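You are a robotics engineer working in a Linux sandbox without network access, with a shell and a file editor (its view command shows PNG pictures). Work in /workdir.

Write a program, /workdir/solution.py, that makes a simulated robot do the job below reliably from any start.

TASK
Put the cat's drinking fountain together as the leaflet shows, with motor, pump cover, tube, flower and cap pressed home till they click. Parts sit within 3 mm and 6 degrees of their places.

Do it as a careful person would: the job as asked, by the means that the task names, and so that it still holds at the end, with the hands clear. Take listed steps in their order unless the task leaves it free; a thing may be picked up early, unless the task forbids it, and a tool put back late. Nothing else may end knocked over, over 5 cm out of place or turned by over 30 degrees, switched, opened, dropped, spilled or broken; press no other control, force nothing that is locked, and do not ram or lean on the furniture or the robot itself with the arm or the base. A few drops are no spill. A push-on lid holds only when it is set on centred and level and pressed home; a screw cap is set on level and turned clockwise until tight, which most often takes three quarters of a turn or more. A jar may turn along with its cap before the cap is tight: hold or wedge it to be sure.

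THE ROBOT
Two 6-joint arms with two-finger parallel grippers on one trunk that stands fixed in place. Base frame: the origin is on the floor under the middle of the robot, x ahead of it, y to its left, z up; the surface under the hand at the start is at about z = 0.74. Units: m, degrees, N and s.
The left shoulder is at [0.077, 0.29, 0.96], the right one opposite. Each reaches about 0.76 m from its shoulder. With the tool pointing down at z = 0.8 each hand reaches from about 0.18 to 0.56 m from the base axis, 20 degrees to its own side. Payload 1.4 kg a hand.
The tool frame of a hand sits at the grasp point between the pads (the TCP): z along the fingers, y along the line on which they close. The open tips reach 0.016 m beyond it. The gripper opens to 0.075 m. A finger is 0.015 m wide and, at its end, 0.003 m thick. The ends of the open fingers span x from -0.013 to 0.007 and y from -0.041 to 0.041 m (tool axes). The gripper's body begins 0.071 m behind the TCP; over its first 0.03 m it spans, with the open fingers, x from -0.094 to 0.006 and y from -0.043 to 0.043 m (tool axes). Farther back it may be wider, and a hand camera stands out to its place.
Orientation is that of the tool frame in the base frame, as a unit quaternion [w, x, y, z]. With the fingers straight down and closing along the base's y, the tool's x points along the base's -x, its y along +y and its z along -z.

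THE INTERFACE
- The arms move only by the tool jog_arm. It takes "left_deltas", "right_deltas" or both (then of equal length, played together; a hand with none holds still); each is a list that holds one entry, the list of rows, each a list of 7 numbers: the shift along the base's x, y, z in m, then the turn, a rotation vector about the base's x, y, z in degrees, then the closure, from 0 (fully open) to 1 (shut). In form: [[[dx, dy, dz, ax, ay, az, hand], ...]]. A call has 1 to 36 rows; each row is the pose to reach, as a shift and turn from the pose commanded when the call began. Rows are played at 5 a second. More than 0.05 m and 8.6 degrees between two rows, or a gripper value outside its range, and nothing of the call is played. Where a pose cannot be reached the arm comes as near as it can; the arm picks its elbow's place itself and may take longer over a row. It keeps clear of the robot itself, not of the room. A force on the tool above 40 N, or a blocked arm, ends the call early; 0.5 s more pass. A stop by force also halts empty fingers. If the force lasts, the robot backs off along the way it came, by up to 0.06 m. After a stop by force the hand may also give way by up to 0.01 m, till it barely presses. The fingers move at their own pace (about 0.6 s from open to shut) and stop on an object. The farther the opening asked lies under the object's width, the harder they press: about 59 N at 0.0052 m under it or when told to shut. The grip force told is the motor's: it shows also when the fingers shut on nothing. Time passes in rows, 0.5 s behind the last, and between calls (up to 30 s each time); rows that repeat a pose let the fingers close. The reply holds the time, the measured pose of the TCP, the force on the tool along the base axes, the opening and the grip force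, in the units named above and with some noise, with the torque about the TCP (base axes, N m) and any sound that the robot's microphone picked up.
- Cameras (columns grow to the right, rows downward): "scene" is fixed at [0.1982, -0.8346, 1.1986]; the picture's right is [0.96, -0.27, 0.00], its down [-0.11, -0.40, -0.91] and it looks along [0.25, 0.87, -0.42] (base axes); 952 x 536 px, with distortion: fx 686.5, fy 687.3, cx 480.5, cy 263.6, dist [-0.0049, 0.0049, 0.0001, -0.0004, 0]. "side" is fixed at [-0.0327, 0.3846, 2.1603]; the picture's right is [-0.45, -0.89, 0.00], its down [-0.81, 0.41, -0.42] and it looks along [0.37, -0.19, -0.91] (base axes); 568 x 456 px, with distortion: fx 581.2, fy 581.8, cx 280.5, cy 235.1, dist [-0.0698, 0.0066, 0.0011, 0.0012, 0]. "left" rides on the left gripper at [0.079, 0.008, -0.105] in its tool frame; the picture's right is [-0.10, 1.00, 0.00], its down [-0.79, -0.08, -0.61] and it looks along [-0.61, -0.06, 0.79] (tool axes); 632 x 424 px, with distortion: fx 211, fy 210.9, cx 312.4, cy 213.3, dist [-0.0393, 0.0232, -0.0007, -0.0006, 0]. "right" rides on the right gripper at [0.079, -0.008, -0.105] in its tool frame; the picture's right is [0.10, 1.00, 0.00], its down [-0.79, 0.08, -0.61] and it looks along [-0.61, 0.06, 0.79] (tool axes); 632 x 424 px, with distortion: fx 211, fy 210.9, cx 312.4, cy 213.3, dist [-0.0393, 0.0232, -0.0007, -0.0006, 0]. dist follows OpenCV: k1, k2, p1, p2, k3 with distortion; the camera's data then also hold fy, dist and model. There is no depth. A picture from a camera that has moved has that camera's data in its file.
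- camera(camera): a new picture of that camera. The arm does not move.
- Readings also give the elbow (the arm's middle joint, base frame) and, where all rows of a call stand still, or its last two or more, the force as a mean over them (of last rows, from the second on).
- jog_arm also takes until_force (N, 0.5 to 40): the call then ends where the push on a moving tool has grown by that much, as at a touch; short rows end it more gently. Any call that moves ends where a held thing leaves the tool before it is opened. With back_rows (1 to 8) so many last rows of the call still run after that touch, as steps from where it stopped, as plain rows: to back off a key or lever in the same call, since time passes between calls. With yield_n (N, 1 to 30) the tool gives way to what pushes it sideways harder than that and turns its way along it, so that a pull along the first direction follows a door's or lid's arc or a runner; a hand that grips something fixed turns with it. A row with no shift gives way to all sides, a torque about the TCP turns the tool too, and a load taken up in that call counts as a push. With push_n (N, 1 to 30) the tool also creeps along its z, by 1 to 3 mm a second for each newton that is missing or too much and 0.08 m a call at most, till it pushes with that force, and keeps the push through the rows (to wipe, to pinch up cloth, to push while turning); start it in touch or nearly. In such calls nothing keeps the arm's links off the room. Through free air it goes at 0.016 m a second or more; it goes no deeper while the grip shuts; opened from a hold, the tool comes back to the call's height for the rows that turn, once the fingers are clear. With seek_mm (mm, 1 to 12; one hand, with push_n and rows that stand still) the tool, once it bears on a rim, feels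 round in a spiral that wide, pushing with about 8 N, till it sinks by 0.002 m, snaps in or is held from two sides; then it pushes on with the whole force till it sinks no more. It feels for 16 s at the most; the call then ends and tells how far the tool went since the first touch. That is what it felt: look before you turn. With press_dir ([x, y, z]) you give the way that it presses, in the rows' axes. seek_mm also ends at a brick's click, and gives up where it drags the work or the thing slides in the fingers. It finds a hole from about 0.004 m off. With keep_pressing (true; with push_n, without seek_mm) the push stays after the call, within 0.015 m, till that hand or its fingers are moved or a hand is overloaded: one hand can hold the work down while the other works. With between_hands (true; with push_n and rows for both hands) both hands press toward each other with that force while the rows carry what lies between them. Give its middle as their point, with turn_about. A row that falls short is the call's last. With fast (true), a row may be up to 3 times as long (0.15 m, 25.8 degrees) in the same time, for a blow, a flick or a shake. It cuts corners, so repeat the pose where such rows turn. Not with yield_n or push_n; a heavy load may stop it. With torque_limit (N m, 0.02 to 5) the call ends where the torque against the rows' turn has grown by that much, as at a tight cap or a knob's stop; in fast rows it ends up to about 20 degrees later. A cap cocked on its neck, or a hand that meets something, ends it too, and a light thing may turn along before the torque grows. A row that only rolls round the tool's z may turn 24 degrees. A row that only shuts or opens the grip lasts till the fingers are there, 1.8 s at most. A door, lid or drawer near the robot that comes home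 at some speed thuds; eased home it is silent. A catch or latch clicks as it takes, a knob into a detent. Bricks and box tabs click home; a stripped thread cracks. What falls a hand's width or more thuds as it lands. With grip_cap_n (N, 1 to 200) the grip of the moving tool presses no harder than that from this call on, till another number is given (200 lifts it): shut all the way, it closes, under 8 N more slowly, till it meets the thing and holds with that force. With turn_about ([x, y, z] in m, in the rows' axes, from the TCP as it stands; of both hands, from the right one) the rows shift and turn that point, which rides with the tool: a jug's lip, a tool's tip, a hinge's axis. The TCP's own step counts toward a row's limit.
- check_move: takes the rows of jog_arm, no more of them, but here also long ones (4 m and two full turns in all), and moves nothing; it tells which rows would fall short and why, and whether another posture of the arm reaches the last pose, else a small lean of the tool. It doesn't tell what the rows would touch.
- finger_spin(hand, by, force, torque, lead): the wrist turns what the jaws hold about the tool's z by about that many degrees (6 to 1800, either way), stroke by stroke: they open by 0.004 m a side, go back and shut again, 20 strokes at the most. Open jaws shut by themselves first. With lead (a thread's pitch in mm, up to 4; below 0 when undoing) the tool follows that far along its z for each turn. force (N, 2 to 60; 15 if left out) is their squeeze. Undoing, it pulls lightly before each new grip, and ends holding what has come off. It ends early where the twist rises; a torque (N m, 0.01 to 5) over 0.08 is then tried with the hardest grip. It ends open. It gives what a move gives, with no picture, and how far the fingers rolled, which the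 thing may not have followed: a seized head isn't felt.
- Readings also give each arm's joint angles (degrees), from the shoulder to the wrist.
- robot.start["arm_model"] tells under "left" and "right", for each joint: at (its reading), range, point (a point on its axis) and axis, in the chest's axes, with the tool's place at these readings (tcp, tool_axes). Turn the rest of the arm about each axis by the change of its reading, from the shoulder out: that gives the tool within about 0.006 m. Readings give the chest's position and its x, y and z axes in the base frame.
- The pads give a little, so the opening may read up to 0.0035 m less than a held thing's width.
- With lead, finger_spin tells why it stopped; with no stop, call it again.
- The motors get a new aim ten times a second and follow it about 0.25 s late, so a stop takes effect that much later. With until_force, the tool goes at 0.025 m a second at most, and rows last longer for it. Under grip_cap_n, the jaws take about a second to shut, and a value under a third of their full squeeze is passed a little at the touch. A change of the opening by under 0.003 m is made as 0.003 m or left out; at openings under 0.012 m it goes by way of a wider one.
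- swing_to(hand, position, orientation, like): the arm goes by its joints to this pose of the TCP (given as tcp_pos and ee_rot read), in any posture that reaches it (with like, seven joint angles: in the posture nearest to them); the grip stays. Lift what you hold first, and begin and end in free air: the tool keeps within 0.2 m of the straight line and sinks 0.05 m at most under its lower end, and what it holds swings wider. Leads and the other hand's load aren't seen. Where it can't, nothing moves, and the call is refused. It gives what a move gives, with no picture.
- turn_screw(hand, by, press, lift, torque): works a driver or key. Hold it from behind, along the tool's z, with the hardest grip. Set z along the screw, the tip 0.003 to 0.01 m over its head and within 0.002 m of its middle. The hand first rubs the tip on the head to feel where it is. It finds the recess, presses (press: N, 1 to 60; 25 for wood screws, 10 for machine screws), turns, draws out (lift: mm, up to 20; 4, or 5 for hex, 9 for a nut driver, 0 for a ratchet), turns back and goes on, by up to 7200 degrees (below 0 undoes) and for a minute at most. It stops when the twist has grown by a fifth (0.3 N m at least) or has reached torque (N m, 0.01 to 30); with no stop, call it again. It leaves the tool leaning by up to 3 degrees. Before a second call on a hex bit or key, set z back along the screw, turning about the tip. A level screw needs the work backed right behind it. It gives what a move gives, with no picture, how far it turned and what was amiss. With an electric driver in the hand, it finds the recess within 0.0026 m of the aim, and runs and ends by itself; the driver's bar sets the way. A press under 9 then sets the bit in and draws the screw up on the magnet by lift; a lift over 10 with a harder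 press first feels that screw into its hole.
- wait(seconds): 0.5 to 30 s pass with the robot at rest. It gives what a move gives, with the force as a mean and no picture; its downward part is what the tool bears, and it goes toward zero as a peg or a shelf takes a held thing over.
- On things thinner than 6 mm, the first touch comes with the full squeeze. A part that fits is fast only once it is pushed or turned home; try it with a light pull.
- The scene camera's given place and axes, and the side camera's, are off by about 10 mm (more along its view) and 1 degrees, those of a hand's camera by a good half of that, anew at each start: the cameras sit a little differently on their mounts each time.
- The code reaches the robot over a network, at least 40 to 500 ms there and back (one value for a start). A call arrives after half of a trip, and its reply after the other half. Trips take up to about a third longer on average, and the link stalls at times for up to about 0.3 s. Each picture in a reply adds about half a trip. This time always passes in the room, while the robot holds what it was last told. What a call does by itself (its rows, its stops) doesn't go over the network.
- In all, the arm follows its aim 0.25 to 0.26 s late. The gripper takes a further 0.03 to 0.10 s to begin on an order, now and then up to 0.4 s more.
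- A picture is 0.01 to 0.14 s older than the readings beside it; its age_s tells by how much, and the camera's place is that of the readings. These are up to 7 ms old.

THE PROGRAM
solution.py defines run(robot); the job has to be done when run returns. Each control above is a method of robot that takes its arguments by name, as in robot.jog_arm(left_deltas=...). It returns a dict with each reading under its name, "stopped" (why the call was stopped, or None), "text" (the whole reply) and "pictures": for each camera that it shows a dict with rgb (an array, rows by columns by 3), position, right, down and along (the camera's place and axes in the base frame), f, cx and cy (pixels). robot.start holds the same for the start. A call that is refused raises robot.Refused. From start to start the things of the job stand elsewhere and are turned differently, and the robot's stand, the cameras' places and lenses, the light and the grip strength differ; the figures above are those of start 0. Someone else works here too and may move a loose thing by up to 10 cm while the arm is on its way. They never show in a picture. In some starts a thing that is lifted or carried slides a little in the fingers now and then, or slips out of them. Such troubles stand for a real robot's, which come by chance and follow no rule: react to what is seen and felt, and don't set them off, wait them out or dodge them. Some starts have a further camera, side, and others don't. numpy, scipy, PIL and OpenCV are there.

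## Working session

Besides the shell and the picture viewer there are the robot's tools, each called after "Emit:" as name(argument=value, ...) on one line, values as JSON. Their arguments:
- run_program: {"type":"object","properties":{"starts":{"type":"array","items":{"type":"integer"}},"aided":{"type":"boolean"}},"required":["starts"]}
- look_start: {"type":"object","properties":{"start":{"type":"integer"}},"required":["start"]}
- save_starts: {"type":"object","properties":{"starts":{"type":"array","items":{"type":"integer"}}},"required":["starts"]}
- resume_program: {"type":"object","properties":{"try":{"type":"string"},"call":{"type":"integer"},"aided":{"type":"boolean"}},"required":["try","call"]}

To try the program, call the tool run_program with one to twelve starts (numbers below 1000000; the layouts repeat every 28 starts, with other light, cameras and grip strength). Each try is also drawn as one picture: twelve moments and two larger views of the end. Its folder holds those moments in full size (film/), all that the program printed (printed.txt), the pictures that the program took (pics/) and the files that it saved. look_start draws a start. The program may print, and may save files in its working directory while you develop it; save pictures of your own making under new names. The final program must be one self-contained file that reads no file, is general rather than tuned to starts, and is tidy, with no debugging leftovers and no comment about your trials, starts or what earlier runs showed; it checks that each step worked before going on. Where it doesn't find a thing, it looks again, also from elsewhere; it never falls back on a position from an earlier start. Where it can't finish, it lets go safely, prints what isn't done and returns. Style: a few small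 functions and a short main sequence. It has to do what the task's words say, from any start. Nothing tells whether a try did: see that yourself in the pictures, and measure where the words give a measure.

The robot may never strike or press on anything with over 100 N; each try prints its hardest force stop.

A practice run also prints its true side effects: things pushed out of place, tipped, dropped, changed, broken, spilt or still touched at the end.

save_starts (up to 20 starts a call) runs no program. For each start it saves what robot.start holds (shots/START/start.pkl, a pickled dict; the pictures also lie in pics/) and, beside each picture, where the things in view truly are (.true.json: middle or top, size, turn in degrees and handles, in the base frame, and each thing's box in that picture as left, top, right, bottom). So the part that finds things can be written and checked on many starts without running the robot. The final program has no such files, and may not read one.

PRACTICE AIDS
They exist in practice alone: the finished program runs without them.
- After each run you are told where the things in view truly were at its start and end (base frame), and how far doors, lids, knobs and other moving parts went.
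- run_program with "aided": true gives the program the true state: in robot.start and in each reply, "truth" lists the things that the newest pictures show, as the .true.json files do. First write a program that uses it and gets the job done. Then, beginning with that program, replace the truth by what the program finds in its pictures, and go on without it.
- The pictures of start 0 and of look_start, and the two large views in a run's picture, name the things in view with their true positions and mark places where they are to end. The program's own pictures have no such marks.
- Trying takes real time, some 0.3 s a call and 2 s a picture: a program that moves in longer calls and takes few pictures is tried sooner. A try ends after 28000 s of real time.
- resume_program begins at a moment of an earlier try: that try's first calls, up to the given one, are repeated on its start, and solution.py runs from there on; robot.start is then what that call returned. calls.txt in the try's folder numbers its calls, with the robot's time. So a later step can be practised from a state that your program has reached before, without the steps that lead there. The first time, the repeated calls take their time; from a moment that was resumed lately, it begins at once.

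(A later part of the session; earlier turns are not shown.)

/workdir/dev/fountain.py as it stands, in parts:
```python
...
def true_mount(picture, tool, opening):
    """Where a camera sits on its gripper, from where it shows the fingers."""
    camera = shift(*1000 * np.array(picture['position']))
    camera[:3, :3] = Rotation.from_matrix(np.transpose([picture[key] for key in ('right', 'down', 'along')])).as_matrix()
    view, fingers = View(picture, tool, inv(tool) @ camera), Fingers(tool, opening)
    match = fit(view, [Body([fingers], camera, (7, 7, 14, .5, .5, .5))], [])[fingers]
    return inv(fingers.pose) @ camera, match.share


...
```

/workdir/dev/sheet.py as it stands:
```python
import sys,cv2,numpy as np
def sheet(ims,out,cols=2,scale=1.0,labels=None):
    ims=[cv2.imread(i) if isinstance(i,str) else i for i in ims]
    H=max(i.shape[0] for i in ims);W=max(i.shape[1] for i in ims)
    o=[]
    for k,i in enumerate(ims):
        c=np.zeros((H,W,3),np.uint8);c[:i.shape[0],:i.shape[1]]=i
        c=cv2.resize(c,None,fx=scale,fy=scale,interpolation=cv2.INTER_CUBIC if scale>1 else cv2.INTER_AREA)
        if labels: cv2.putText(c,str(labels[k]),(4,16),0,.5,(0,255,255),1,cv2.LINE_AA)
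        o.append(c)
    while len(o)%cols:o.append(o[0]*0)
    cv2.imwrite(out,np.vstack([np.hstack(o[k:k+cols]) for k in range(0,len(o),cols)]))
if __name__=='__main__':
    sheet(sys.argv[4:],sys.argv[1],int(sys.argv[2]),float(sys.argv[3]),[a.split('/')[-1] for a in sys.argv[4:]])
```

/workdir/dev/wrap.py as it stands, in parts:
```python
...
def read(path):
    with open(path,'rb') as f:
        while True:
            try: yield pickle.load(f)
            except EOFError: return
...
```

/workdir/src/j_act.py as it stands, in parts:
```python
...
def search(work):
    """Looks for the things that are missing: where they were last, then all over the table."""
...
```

```bash
cd /workdir/dev; cat sh2.py mkds.py tz.py; cat wrap.py | head -150; ls ../runs/029_start78 ../runs/029_start78/pics | head -20
```

```text
from dsl import *
run=sys.argv[1];ns=list(map(int,sys.argv[2].split(',')));sc=float(sys.argv[3]);box=tuple(map(int,sys.argv[4].split(',')));ims=[];raw=len(sys.argv)>5
for e in looks(run):
    if ns and e['n']>=ns[0]:
        ns.pop(0);f,l=things_of(e['post']);v=View(e['pic'],e['post']['tool'],e['mount'],e['width'])
        if e['held'] is not None:l[e['held']].pose=v.tool@e['post']['grip']
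        ims.append(draw(v,[] if raw else f+l,box,sc,1.3,text=str(e['n'])))
sheet(ims,'../v/a.png',min(len(ims),max(1,int(1950/ims[0].shape[1]))))
# replays runs with the code they ran with and stores each look with the state before and after it
import sys,os,types,pickle
os.environ.setdefault('OMP_NUM_THREADS','1');os.environ.setdefault('OPENBLAS_NUM_THREADS','1')
import numpy as np,wrap
from multiprocessing import Pool
def state(w): return dict(f=[(t.kind.name,t.pose.copy()) for t in w.fountain],l=[(t.kind.name,t.pose.copy()) for t in w.loose])
def job(run):
    F=types.ModuleType('used');sys.modules['used']=F;exec(open('/workdir/runs/%s/used.txt'%run).read(),F.__dict__)
    P=wrap.Proxy(None,'/workdir/runs/%s/log.pkl'%run,None,None);out=open('ds/%s.pkl'%run,'wb');_look=F.Workplace.look;_view=F.Arm.view;V={};F.print=lambda *a:0
    def view(a):
        t,d=a.tool,a.doubt(a.reading);v=_view(a);pic=dict(P.o['pictures'][a.hand]);pic['rgb']=np.asarray(pic['rgb'],np.uint8)
        V[a.hand]=dict(hand=a.hand,pic=pic,mount=a.mount,width=a.width,reading=a.reading,tool=t,doubt=d,view=v);return v
    F.Arm.view=view
    def look(w,arm,**kw):
        V.clear();pre=state(w);pre.update(tool=arm.tool,grip=None if arm.held is None else arm.grip.copy(),doubt=arm.doubt(arm.reading));held=w.loose.index(arm.held) if arm.held else None;h=arm.held
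        v=_look(w,arm,**kw);post=state(w);post.update(tool=arm.tool,grip=None if arm.held is None else arm.grip.copy())
        if h is not None and (h not in w.loose or w.loose.index(h)!=held):return v
        fr=sys._getframe(1);names=[]
        while fr and len(names)<4:names.append(fr.f_code.co_name);fr=fr.f_back
        for x in V.values():x['post']=x.pop('view').tool
        own=V.pop(arm.hand)
        pickle.dump(dict(run=run,n=P.n,hand=arm.hand,pic=own['pic'],mount=arm.mount,width=arm.width,reading=arm.reading,pre=pre,post=post,held=held,truth=P.truth,where=names,other=next(iter(V.values()),None)),out)
        return v
    F.Workplace.look=look
    try:F.run(P)
    except BaseException as e:print(run,P.n,repr(e)[:80])
if __name__=='__main__':Pool(2,maxtasksperchild=1).map(job,sys.argv[1:],1)
import sys,wrap,numpy as np
run,a,b=sys.argv[1],int(sys.argv[2]),int(sys.argv[3]);names=sys.argv[4].split(',')
for n,(name,kw,o) in enumerate(wrap.read('/workdir/runs/%s/log.pkl'%run)):
    if n>b:break
    if n>=a:
        t=o.get('truth') or []
        s=' | '.join('%s %s t%s'%(u['name'][-6:],(1000*np.array(u['centre'])).round(1).tolist(),u['tilt']) for k in names for u in t if k in u['name'])
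        h=[l for l in o['text'].split('\n') if 'heard' in l]
        hand='left' if 'left_deltas' in kw else 'right' if 'right_deltas' in kw else None
        f=(o.get(hand+'_mean force') or o.get(hand+'_ft_force'),o.get(hand+'_wrist_torque')) if hand else ''
        print(n,name[:3],s,f,*h)
# development wrapper: logs every call for offline replay, and prints errors against the truth
import os,sys,pickle,time,zlib,traceback,functools
os.environ.setdefault('OMP_NUM_THREADS','1');os.environ.setdefault('OPENBLAS_NUM_THREADS','1')
import numpy as np,cv2
cv2.setNumThreads(1)
np.set_printoptions(precision=1,suppress=True,linewidth=200)
NAMES={'fountain basin':'basin','pump motor':'motor','pump rotor':'rotor','pump cover':'pump cover','pump sleeve':'sleeve','riser tube':'tube','mineral cartridge':'cartridge','level float':'float','filter holder':'filter holder','carbon filter':'filter','drinking dish':'dish','flower spout':'flower','bubbler cap':'cap'}
class End(BaseException): pass
def read(path):
    with open(path,'rb') as f:
        while True:
            try: yield pickle.load(f)
            except EOFError: return
class Proxy:
    def __init__(s,robot,replay=None,upto=None,out='log.pkl'):
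        s.r=robot;s.n=0;s.upto=upto;s.old=read(replay) if replay else None
        s.f=open(out,'wb') if out else None;s.truth=[];s.Refused=robot.Refused if robot else RuntimeError
        s.start=next(s.old)[2] if replay else robot.start;s.rec('start',{},s.start)
    def rec(s,name,kw,o):
        if s.f: pickle.dump((name,kw,o),s.f);s.f.flush()
        s.o=o
        if o.get('truth'): s.truth=o['truth']
    def __getattr__(s,name):
        def call(**kw):
            s.n+=1
            if s.old and (s.upto is None or s.n<=s.upto):
                e=next(s.old,None)
                if e is None or e[0]!=name: raise End('replay ends at %d: %s'%(s.n,e and e[0]))
                o=e[2]
            elif s.r is None: raise End('upto')
            else: o=getattr(s.r,name)(**kw)
            s.rec(name,kw,o);return o
        return call
def instrument(F,P,out):
    def say(*a): print('#%d'%P.n,*a,file=out,flush=True)
    def true(t):
        c=[u for u in P.truth if NAMES.get(u['name'])==t.kind.name]
        return min(c,key=lambda u:np.linalg.norm(1000*np.array(u['centre'])-t.middle)) if c else None
    def terr(t):
        u=true(t);return 1000*np.array(u['centre'])-t.middle if u else np.full(3,np.nan)
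    S={}
    def heldinfo(arm):
        w=S.get('w');t=arm.held
        if not(t and w and w.fountain):return ''
        u,b=true(t),true(w.basin)
        if not(u and b):return ''
        est=F.Thing(t.kind,arm.tool@arm.grip)
        d=(1000*(np.array(u['centre'])-b['centre'])-(est.middle-w.basin.middle))
        return 'relerr %s foot %.1f/%.0f tilt %.1f/%d'%(d,est.pose[2,3]-740,1000*u['foot_top_z'][0]-740,np.degrees(np.arccos(min(1,est.pose[2,2]))),u['tilt'])
    mv=F.Arm.move
    def move(arm,*a,**k):
        try: return mv(arm,*a,**k)
        finally:
            ex=[l[:150] for l in arm.reply['text'].split('\n') if not l.startswith(('left_','right_','chest','time_s','stops so','left joints','right joints'))]
            say('   jog',arm.hand[0],sys._getframe(2 if sys._getframe(1).f_code.co_name in('nudge','rise','bear') else 1).f_code.co_name,arm.tool[:3,3],'lag',arm.lag,'F %.1f w %.1f'%(arm.push,arm.width),heldinfo(arm),*ex)
    F.Arm.move=move
    ft=F.fit;fits=[]
    def fit(view,bodies,*a,**k):
        before=[b.things[0].pose for b in bodies];r=ft(view,bodies,*a,**k)
        who=sys._getframe(1).f_code.co_name
        if who=='match':S['shares']={b.things[0]:F.overall({t:r[t] for t in b.things}) for b in bodies}
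        if who=='fitted' and sys._getframe(1).f_locals['swivel']==0 and sys._getframe(1).f_locals['doubt'][1]<2:view.arm.held_share=r[bodies[0].things[0]].share
        if who=='check_seat':
            t=bodies[0].things[0];S['check']=(t,r[t],F.norm(np.cross(t.middle-F.Thing(t.kind,before[0]).middle,F.unit(t.middle-view.eye))),F.step_between(before[0],t.pose))
        return r
    F.fit=fit
    mt=F.Workplace.match
    def match(w,view):
        S['w']=w;S['view']=view;t0=view.tool;mt(w,view);a=view.arm
        say('  look',a.hand[0],'corr',F.step_between(t0,view.tool),'held %.2f'%getattr(a,'held_share',0) if a.held else '',heldinfo(a),' '.join('%s %d/%.0f'%(t.kind.name[-6:][:4],c,100*s) for t,(c,s) in S.get('shares',{}).items() if c>0 and (s<.7 or t.kind is F.BASIN)))
    F.Workplace.match=match
    wa=F.Workplace.watch
    def watch(w,arm,own):
        v=wa(w,arm,own);say('  watch',heldinfo(arm));return v
    F.Workplace.watch=watch
    lo=F.Workplace.lose
    def lose(w,t):
        say('LOSE',t.kind.name,t.middle,'true off',terr(t));lo(w,t)
    F.Workplace.lose=lose
    fo=F.Workplace.follow
    def follow(w,view,group,*a):
        p=group[0].middle;r=fo(w,view,group,*a);say('  follow',group[0].kind.name,p,'->',group[0].middle,r,'true off',terr(group[0]));return r
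    F.Workplace.follow=follow
    def traced(name,after=None):
        fn=getattr(F,name,None)
        if fn is None:return
        def short(a):
            if isinstance(a,F.Thing):return '%s%s'%(a.kind.name,a.middle)
            if isinstance(a,F.Kind):return a.name
            if isinstance(a,F.Arm):return a.hand
            if isinstance(a,np.ndarray):return str(a) if a.size<7 else str(a.reshape(-1,4,4)[0,:3,3]) if a.shape[-2:]==(4,4) else ''
            return '' if hasattr(a,'fountain') else str(a)[:60]
        def g(*a,**k):
            say(name.upper(),*map(short,a))
            try:r=fn(*a,**k)
            except F.Trouble as e:
                if not hasattr(e,'said'):e.said=1;say('TROUBLE',type(e).__name__,e)
                raise
            if after:after(r,*a)
            return r
        setattr(F,name,g)
    def aft_survey(r,w,*a):say(' map',len(w.things),[k.name for k in w.missing()],' '.join('%s%s'%(t.kind.name[-6:],terr(t)[:2].round()) for t in w.things),[a.error for a in w.arms])
    def aft_move(m,w,t,*a):
        if m:
            T=t.pose@m.grasp;say(' plan',m.arm.hand,'lean %.0f r %.0f'%(F.angle_of(-m.grasp[2,0],-m.grasp[2,2]),np.linalg.norm((T[:3,3]-m.arm.base)[:2])),'joints',m.arm.joints_for(T).round(),'to',m.place[:3,3],m.is_seat)
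        else: say(' no plan')
    def aft_insert(r,w,*a):
        t,*c=S['check'];u=true(t);say(' seated' if t in w.fountain else ' ASTRAY',t.kind.name,'off',terr(t)-terr(w.basin),u and (u['foot_top_z'],u['tilt'],u['yaw']),true(w.basin) and true(w.basin)['yaw'],'check %d/%.2f %.1f'%(*c[0],c[1]),c[2],'due',w.clicks_due)
    traced('survey',aft_survey);traced('next_move',aft_move);traced('insert');traced('check_seat',aft_insert)
    for n in('pick','put_down','slide_basin','enter','sink','press','come_to_watch','release','let_go','drag','press_on','rescue','check_seated','fetch','clear'):traced(n)
    return S
def main(robot,replay=None,upto=None):
    import fountain as F
    __import__('shutil').copy('/workdir/dev/fountain.py','used.txt');P=Proxy(robot,replay,upto);out=open('trace.txt','w');instrument(F,P,out);t=time.time()
    try: F.run(P)
    except Exception: traceback.print_exc(file=out);print(traceback.format_exc().split('\n')[-2])
    out.flush();print('calls',P.n,'real %.0f cpu %.0f'%(time.time()-t,time.process_time()))
../runs/029_start78:
calls.txt
film
film.png
log.pkl
pics
printed.txt
solution.py
trace.txt
used.txt

../runs/029_start78/pics:
000_left.json
000_left.png
000_right.json
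000_right.png
000_scene.json
000_scene.png
000_side.json
000_side.png
```

```bash
cd /workdir/dev; cat > cr.py <<'E'
# crops round a named thing from the hand pictures of a run: cr.py RUN name from to [count]
import sys,wrap,numpy as np,cv2
def crops(run,name,a,b,size=42):
    out=[]
    for n,(call,kw,o) in enumerate(wrap.read('/workdir/runs/%s/log.pkl'%run)):
        if n>b:break
        if n<a or call!='camera':continue
        p=o['pictures'][kw['camera']];R=np.array([p['right'],p['down'],p['along']])
        for u in o.get('truth') or []:
            if name in u['name']:
                c=R@(np.array(u['centre'])-p['position'])
                if c[2]<.05:continue
                x,y=c[0]/c[2]*p['f']+p['cx'],c[1]/c[2]*p['f']+p['cy'];d=np.linalg.norm(c)
                if 20<x<612 and 20<y<404:
                    s=int(size/1000/d*p['f'])+8
                    im=cv2.getRectSubPix(np.asarray(p['rgb'],np.uint8)[...,::-1].copy(),(2*s,2*s),(float(x),float(y)))
                    im=cv2.resize(im,(300,300),interpolation=cv2.INTER_CUBIC);cv2.putText(im,'%d t%d d%d'%(n,u['tilt'],d*1000),(3,14),0,.5,(255,255,255));out.append((d,n,im))
    return out
if __name__=='__main__':
    rows=[]
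    for arg in sys.argv[1:]:
        run,name,a,b=arg.split(':');c=sorted(sorted(crops(run,name,int(a),int(b)),key=lambda e:e[0])[:10:2],key=lambda e:e[1]);ims=[e[2] for e in c];ims+=[np.zeros((300,300,3),np.uint8)]*(5-len(ims));rows.append(np.hstack(ims))
    cv2.imwrite('../v/a.png',np.vstack(rows))
E
python - <<'E'
import wrap
for n,(c,k,o) in enumerate(wrap.read('/workdir/runs/029_start79/log.pkl')):
    if n==770:
        print([u for u in o['truth'] if 'flower' in u['name']]);break
E
grep "LOSE\|seated" ../runs/029_start78/trace.txt | cut -c1-100 | head -9
python cr.py 028_start58:cartridge:0:82 028_start58:cartridge:85:470 029_start78:float:0:60 029_start78:float:100:480
```

```text
[{'name': 'flower spout', 'centre': [0.475, -0.492, 0.754], 'size': [0.054, 0.054, 0.027], 'yaw': 79.0, 'tilt': 166, 'foot_top_z': [0.733, 0.775]}]
#41 LOSE float [ 414.7 -469.1  805.6] true off [-65.7  64.1 -56.6]
#149  seated motor off [ 0.   0.1 -0.3] ([0.748, 0.778], 0, -76.0) -89.0 check 103/0.71 0.6 [ 0.3 -0
#189  seated rotor off [ 1.   1.  -0.2] ([0.76, 0.789], 0, -106.0) -89.0 check 90/0.57 0.0 [-0.1  0.
#230  seated pump cover off [-0.1 -0.1 -0.2] ([0.772, 0.806], 0, 11.0) -89.0 check 143/0.75 0.8 [-0.
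#273  seated sleeve off [ 0.   0.  -0.1] ([0.755, 0.787], 0, -128.0) -89.0 check 142/0.73 0.1 [ 0.2 
#324  seated tube off [ 0.3 -0.1  1.8] ([0.796, 0.872], 0, -116.0) -89.0 check 145/0.85 0.8 [-0.3 -0
#345  seated tube off [-0.6  0.  -0.2] ([0.794, 0.87], 0, -116.0) -89.0 check 167/0.84 0.1 [ 0.1  0.
#414  seated cartridge off [0.7 0.9 0.2] ([0.748, 0.79], 0, -167.0) -89.0 check 13/1.00 0.6 [ 0.4  0
#479  seated float off [ 0.2 -0.  -0.4] ([0.748, 0.766], 180, 172.0) -89.0 check 0/0.00 0.0 [0. 0. 0
```

View /workdir/v/a.png

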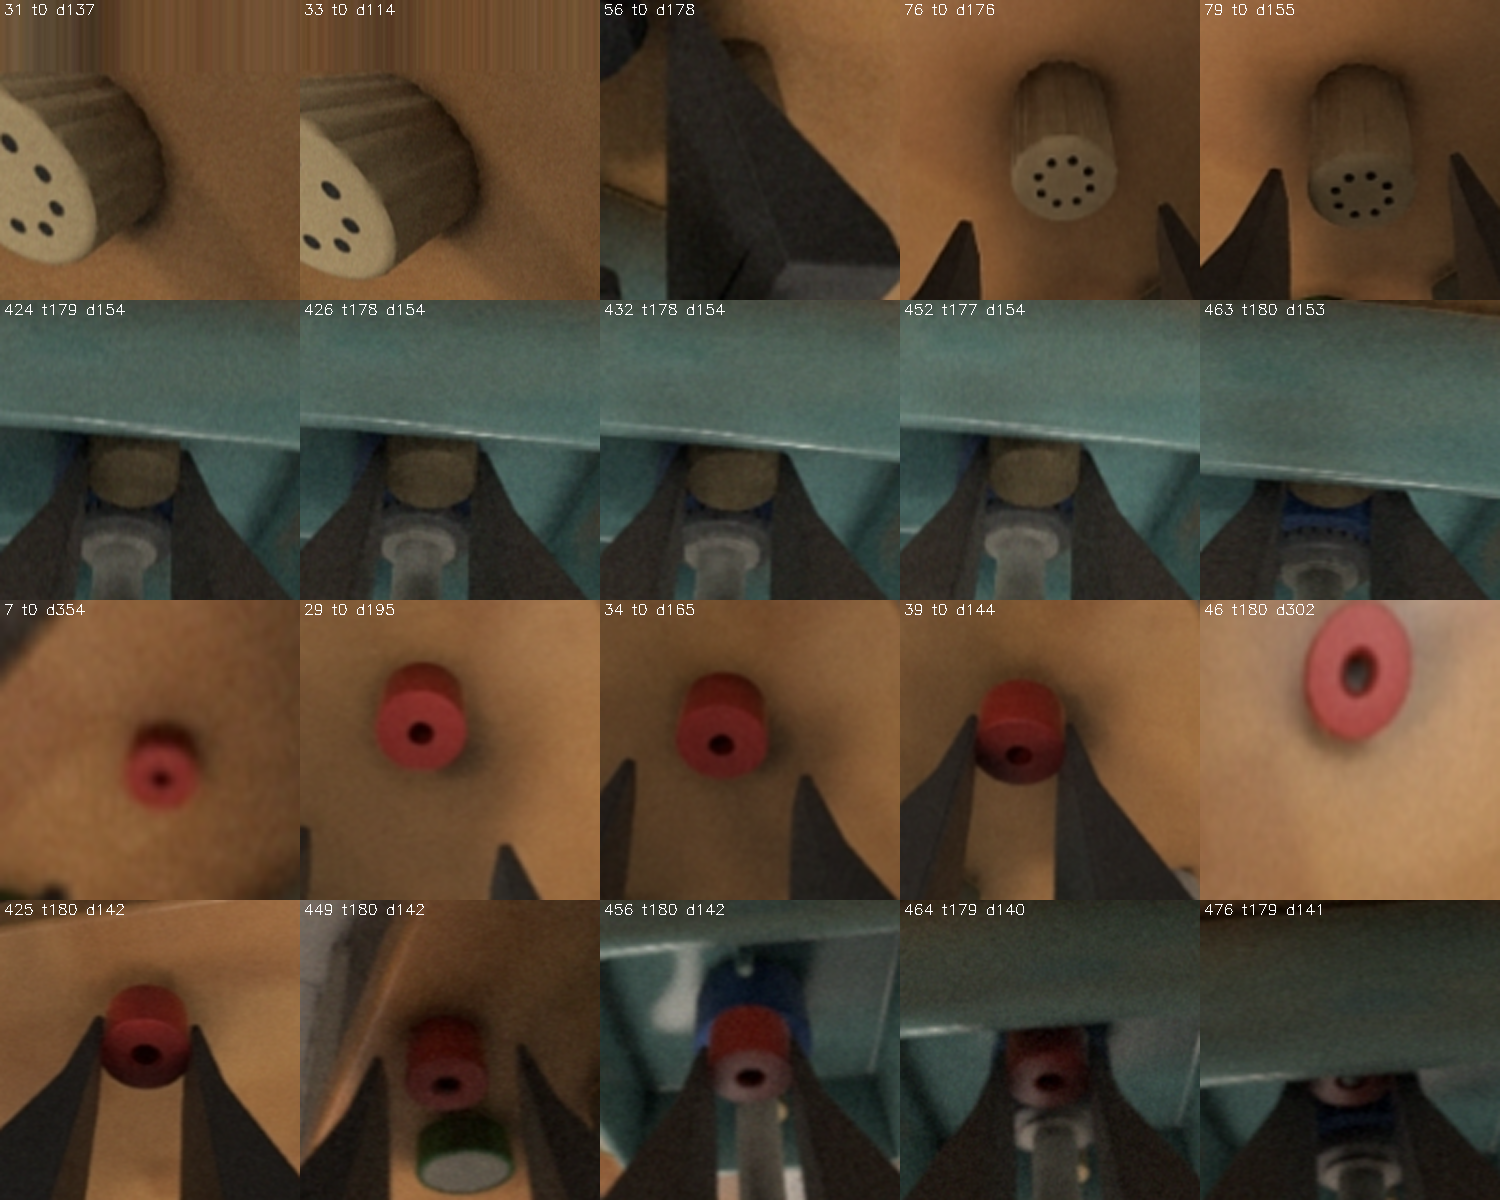

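```bash
cd /workdir/dev; cat > cr2.py <<'E'
# for each kind, the sharpest views just before it is picked
import sys,re,numpy as np,cv2,cr
rows=[]
names={'motor':'motor','rotor':'rotor','pump cover':'cover','sleeve':'sleeve','cartridge':'cartridge','filter':'carbon','flower':'flower','cap':'cap'}
for k in sys.argv[2].split(','):
    ims=[]
    for run in sys.argv[1].split(','):
        t=open('../runs/%s/trace.txt'%run).read();n=int(re.search(r'#(\d+) PICK +\w+ %s\['%k,t).group(1))
        c=sorted(cr.crops(run,names[k],n,n+8,34),key=lambda e:e[0]);ims.append(c[0][2])
    rows.append(np.hstack(ims))
cv2.imwrite('../v/a.png',np.vstack(rows))
E
python cr2.py 029_start74,029_start75,029_start78,029_start80,029_start81 "motor,sleeve,filter,cap"; python tz.py 029_start79 746 790 flower | cut -c1-60 | awk '{print $1,$4,$5,$6,$7}' | uniq -f1 | head -20
```

```text
746 [470.0, -495.0, 755.0] t160
747 -0.35, -0.09], [0.0, 0.01,
748 0.14, -0.1], [-0.03, -0.03,
749 -0.35, -1.19], [-0.01, -0.01,
750 1.09, -0.69], [-0.02, 0.04,
751 -0.14, -0.13], [-0.01, -0.02,
752    
753 0.66, -0.34], [0.0, 0.02,
754    
755 -0.46, 0.34], [-0.01, -0.07,
756 -0.06, 0.41], [0.02, 0.03,
757    
758 -0.08, 0.82], [0.04, 0.0,
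759    
760 0.31, 0.72], [-0.03, 0.0,
761    
762 [473.0, -492.0, 754.0] t178
763 [471.0, -491.0, 754.0] t169
764 [473.0, -492.0, 754.0] t175
765 0.99, 1.28], [0.0, 0.03,
```

View /workdir/v/a.png

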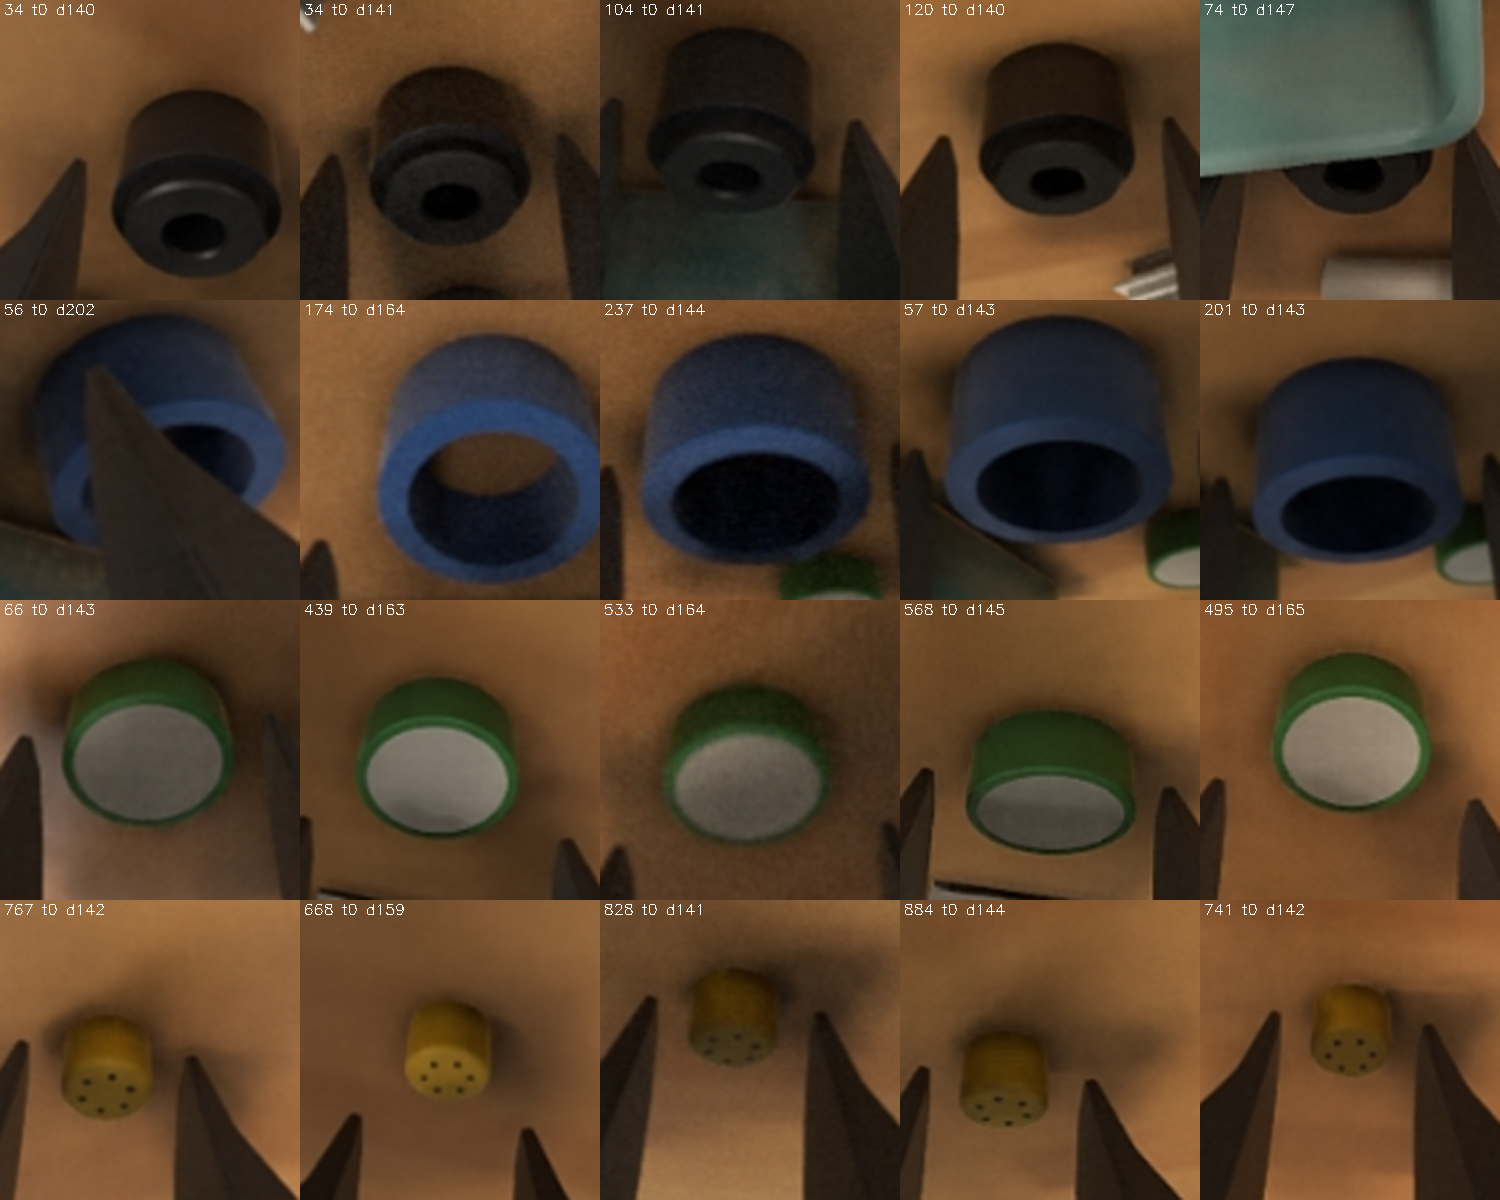

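```bash
cd /workdir; cp -r src src_bak4; cd dev; cat ed.py lab.py stub.py mock.py; grep -n "lying\|resting" ../src/*.py | cut -c1-190
```

```text
def sub(f,a,b,all=False):
    f='/workdir/src/'+[n for n in __import__('os').listdir('/workdir/src') if n.startswith(f+'_')][0]
    s=open(f).read();assert a in s,(f,a);assert all or s.count(a)==1,(f,a,s.count(a));open(f,'w').write(s.replace(a,b))
def put(f,start,end,new):
    """replaces from the line starting with start up to (not including) end"""
    f='/workdir/src/'+[n for n in __import__('os').listdir('/workdir/src') if n.startswith(f+'_')][0]
    s=open(f).read();i=s.index(start);j=s.index(end,i+1) if end else len(s);open(f,'w').write(s[:i]+new+s[j:])
# offline helpers
import sys,glob,pickle,types,os
os.environ.setdefault('OMP_NUM_THREADS','1');os.environ.setdefault('OPENBLAS_NUM_THREADS','1')
import numpy as np,cv2
np.set_printoptions(precision=1,suppress=True,linewidth=200)
def build():
    src=''.join(open(f).read() for f in sorted(glob.glob('/workdir/src/[a-z]_*.py')))
    open('/workdir/dev/fountain.py','w').write(src);return src
build()
import fountain as F
from fountain import *
from sheet import sheet
NAMES={'fountain basin':BASIN,'pump motor':MOTOR,'pump rotor':ROTOR,'pump cover':COVER,'pump sleeve':SLEEVE,'riser tube':TUBE,'mineral cartridge':CARTRIDGE,'level float':FLOAT,'filter holder':HOLDER,'carbon filter':FILTER,'drinking dish':DISH,'flower spout':FLOWER,'bubbler cap':CAP}
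def reading(o,h):
    q=o[h+'_ee_rot'];T=shift(*1000*np.array(o[h+'_tcp_pos']));T[:3,:3]=Rotation.from_quat(q,scalar_first=True).as_matrix();return T
def true_things(truth):
    out=[]
    for t in truth:
        k=NAMES.get(t['name'])
        if k is None: continue
        c=1000*np.array(t['centre'])
        if t['tilt']>45: P=shift(*c)@turn('z',t['yaw'])@turn('y',t['tilt'])@shift(0,0,-k.height/2)
        else: P=shift(c[0],c[1],1000*t['foot_top_z'][0])@turn('z',t['yaw'])
        out.append(Thing(k,P))
    return out
def shots(name):
    """(hand, picture, reading, opening, truth, tag, reply)"""
    L=pickle.load(open('/workdir/dev/'+name+'.pkl','rb'));out=[]
    for e in L:
        o=e['o']
        if 'left_tcp_pos' in o:last=o
        for c,d in o['pictures'].items():
            if c in('left','right'): out.append(types.SimpleNamespace(hand=c,pic=d,tool=reading(last,c),w=1000*last[c+'_width'],truth=o.get('truth'),tag=e['tag'],o=last,call=e['name']))
    return out
def err(A,B):
    D=inv(A)@B;return np.r_[D[:3,3],Rotation.from_matrix(D[:3,:3]).as_rotvec(degrees=True)]
def draw(view,things,box=None,sc=1.0,gain=1.3,scene=None,text=None):
    x0,y0,x1,y1=box or (0,0,view.rgb.shape[1],view.rgb.shape[0])
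    im=cv2.warpAffine(view.rgb[...,::-1].astype(np.uint8),np.array([[sc,0,-sc*x0],[0,sc,-sc*y0]],float),(int((x1-x0)*sc),int((y1-y0)*sc)),flags=cv2.INTER_CUBIC)
    im=(255*(im/255.)**(1/gain)).astype(np.uint8)
    for t in things:
        e=visible_edges(view,t,things if scene is None else scene)
        if len(e.side)==0: continue
        uv=view.project(apply(t.pose,e.points));off,sure=view.find_edges(uv,e.normals,e.side,1.5)
        for u,g in zip(uv,(sure>.5)&(abs(off)<.8)): cv2.circle(im,tuple(np.round((u-[x0,y0])*sc*16).astype(int)),12 if sc<2 else 18,(0,255,0) if g else (0,0,255),-1,cv2.LINE_AA,4)
    if text: cv2.putText(im,text,(4,16),0,.5,(0,255,255),1,cv2.LINE_AA)
    return im
_View=F.View
def View(pic,tool,mount,width=None):
    v=_View(pic,tool,mount)
    if width is not None:v.blank_out(tool,width)
    return v
import sys
sys.path.insert(0,'/workdir/dev')
import wrap
def run(robot): wrap.main(robot)
# logic-only dry run: ideal arm, no pictures
from t11 import *
import wrap,io,random
class R:
    Refused=RuntimeError
    def __init__(s,st):s.start=st;s.o={k:v for k,v in st.items() if k!='pictures'};s.o['text']='';s.w=None;s.depth=0
    def camera(s,camera):return dict(s.o,text='')
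    def jog_arm(s,**kw):
        h='left' if 'left_deltas' in kw else 'right';rows=np.array(kw[h+'_deltas'][0]);a=s.w.arms[h=='right'];assert len(rows)<=36
        d=np.diff(np.r_[np.zeros((1,7)),rows],axis=0);assert norm(d[:,:3],axis=1).max()<.05
        T=stepped(reading(s.o,h),rows[-1,:6]*[1000,1000,1000,1,1,1]);o=s.o=dict(s.o,text='',stopped=None)
        o[h+'_tcp_pos']=T[:3,3]/1000;o[h+'_ee_rot']=Rotation.from_matrix(T[:3,:3]).as_quat(scalar_first=True)
        tip=apply(T,np.array([0,0,PAD]));near=[t for t in s.w.things if norm(apply(t.pose,np.array([0,0,t.kind.grip+7]))-tip)<12]
        o[h+'_width']=max(75*(1-rows[-1,6]),a.held.kind.width-1.5 if a.held else near[0].kind.width-1.5 if near else 0)/1000
        st=__import__('inspect').stack(0)
        if any(f.function=='press' for f in st) and not any(f.function=='press_on' and f.frame.f_locals['thing'].kind is F.CARTRIDGE for f in st):o['text']='heard: snap'
        return o
def look(w,arm,pushed=False):
    w.seen=list(w.things);arm.held_share=1
    if arm.held:arm.held.pose=arm.tool@arm.grip
    return types.SimpleNamespace(eye=arm.tool[:3,3]+100)
for i in map(int,sys.argv[1:]):
    w=world(i);r=R(w.arms[0].robot.start);r.w=w;P=wrap.Proxy(r,out=None)
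    if i==int(sys.argv[1]):
        F.Workplace.look=look;F.fit=lambda v,b,*a,**k:{t:Match(50,1) for x in b for t in x.things};F.survey=lambda w:None;F.search=lambda w:None;W=F.Workplace
        wrap.instrument(F,P,open('mock.txt','w'))
    for a in w.arms:a.robot=P
    F.Workplace=lambda robot:w
    for k in w.missing():w.loose.append(Thing(k,free_places(w,Thing(k,w.basin.pose),w.ground())[0]))
    t0=time.time();F.run(P);print(i,P.n,'calls %.0fs'%(time.time()-t0))
    F.Workplace=W
../src/b_parts.py:125:    def lying(self):
../src/b_parts.py:148:def resting(kind, lying=False):
../src/b_parts.py:150:    if not lying:
../src/d_find.py:54:    """Averaging masks for a level cut through a resting part: its face, a band round that, the table round it."""
../src/d_find.py:64:def candidates(view, image, wood, kind, lying):
../src/d_find.py:66:    face, rest = kind.solids[0], resting(kind, lying)
../src/d_find.py:67:    level = Thing(kind, rest).middle[2] if lying else TABLE + face.high - (6 if kind is ROTOR else 1.5)
../src/d_find.py:72:    poses = turn('z', np.arange(0, 180, 12) if lying else np.arange(0, 90, 7.5) if kind.square else [0]) @ rest
../src/d_find.py:94:    """All places where the picture may show the sought parts (kind, lying), each fitted and rated."""
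../src/d_find.py:97:    for kind, lying in sought:
../src/d_find.py:98:        for pose, score in candidates(view, image, wood, kind, lying):
../src/d_find.py:100:            for angle in (0, 180) if lying else kind.turns:
../src/d_find.py:104:                match = fit(view, [on_table(thing, 6 if lying else 3, 5, 2, 8)], [thing], search=False)[thing]
../src/f_survey.py:9:    height = Thing(thing.kind, resting(thing.kind, thing.lying)).middle[2]
../src/f_survey.py:14:    axis = 2 if one.lying else 0
../src/f_survey.py:15:    turned_alike = one.pose[:3, axis] @ other.pose[:3, axis] > .9 or not (one.lying or one.kind is BASIN)
../src/f_survey.py:16:    return one.kind is other.kind and one.lying == other.lying and turned_alike and norm(one.middle - other.middle) < within
../src/f_survey.py:56:    axis = thing.pose[:3, 2 if thing.lying else 0]
../src/f_survey.py:58:    return shift(*spot) @ turn('z', angle_of(axis[1], axis[0])) @ resting(thing.kind, thing.lying)
../src/h_world.py:132:        found = [sighting for sighting in sightings(view, [(thing.kind, thing.lying)])
../src/i_plan.py:17:    leans = range(-120, 121, 5) if thing.lying else range(0 if kind.square else -50, 51, 5)
../src/i_plan.py:59:    rests = list(turn('z', np.arange(0, 90 if kind.square else 1, 15)) @ resting(kind))
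../src/i_plan.py:60:    if thing.lying:
../src/i_plan.py:61:        rests += list(turn('z', np.arange(0, 360, 30)) @ resting(kind, True))
../src/i_plan.py:141:    far = [thing for thing in work.loose if work.nearest(thing.middle).distance(thing.middle) > 530 and not thing.lying]
../src/j_act.py:89:    return [(kind, lying) for kind in kinds for lying in (False, True) if lying == (kind is TUBE) or anyhow and not kind.square]
```

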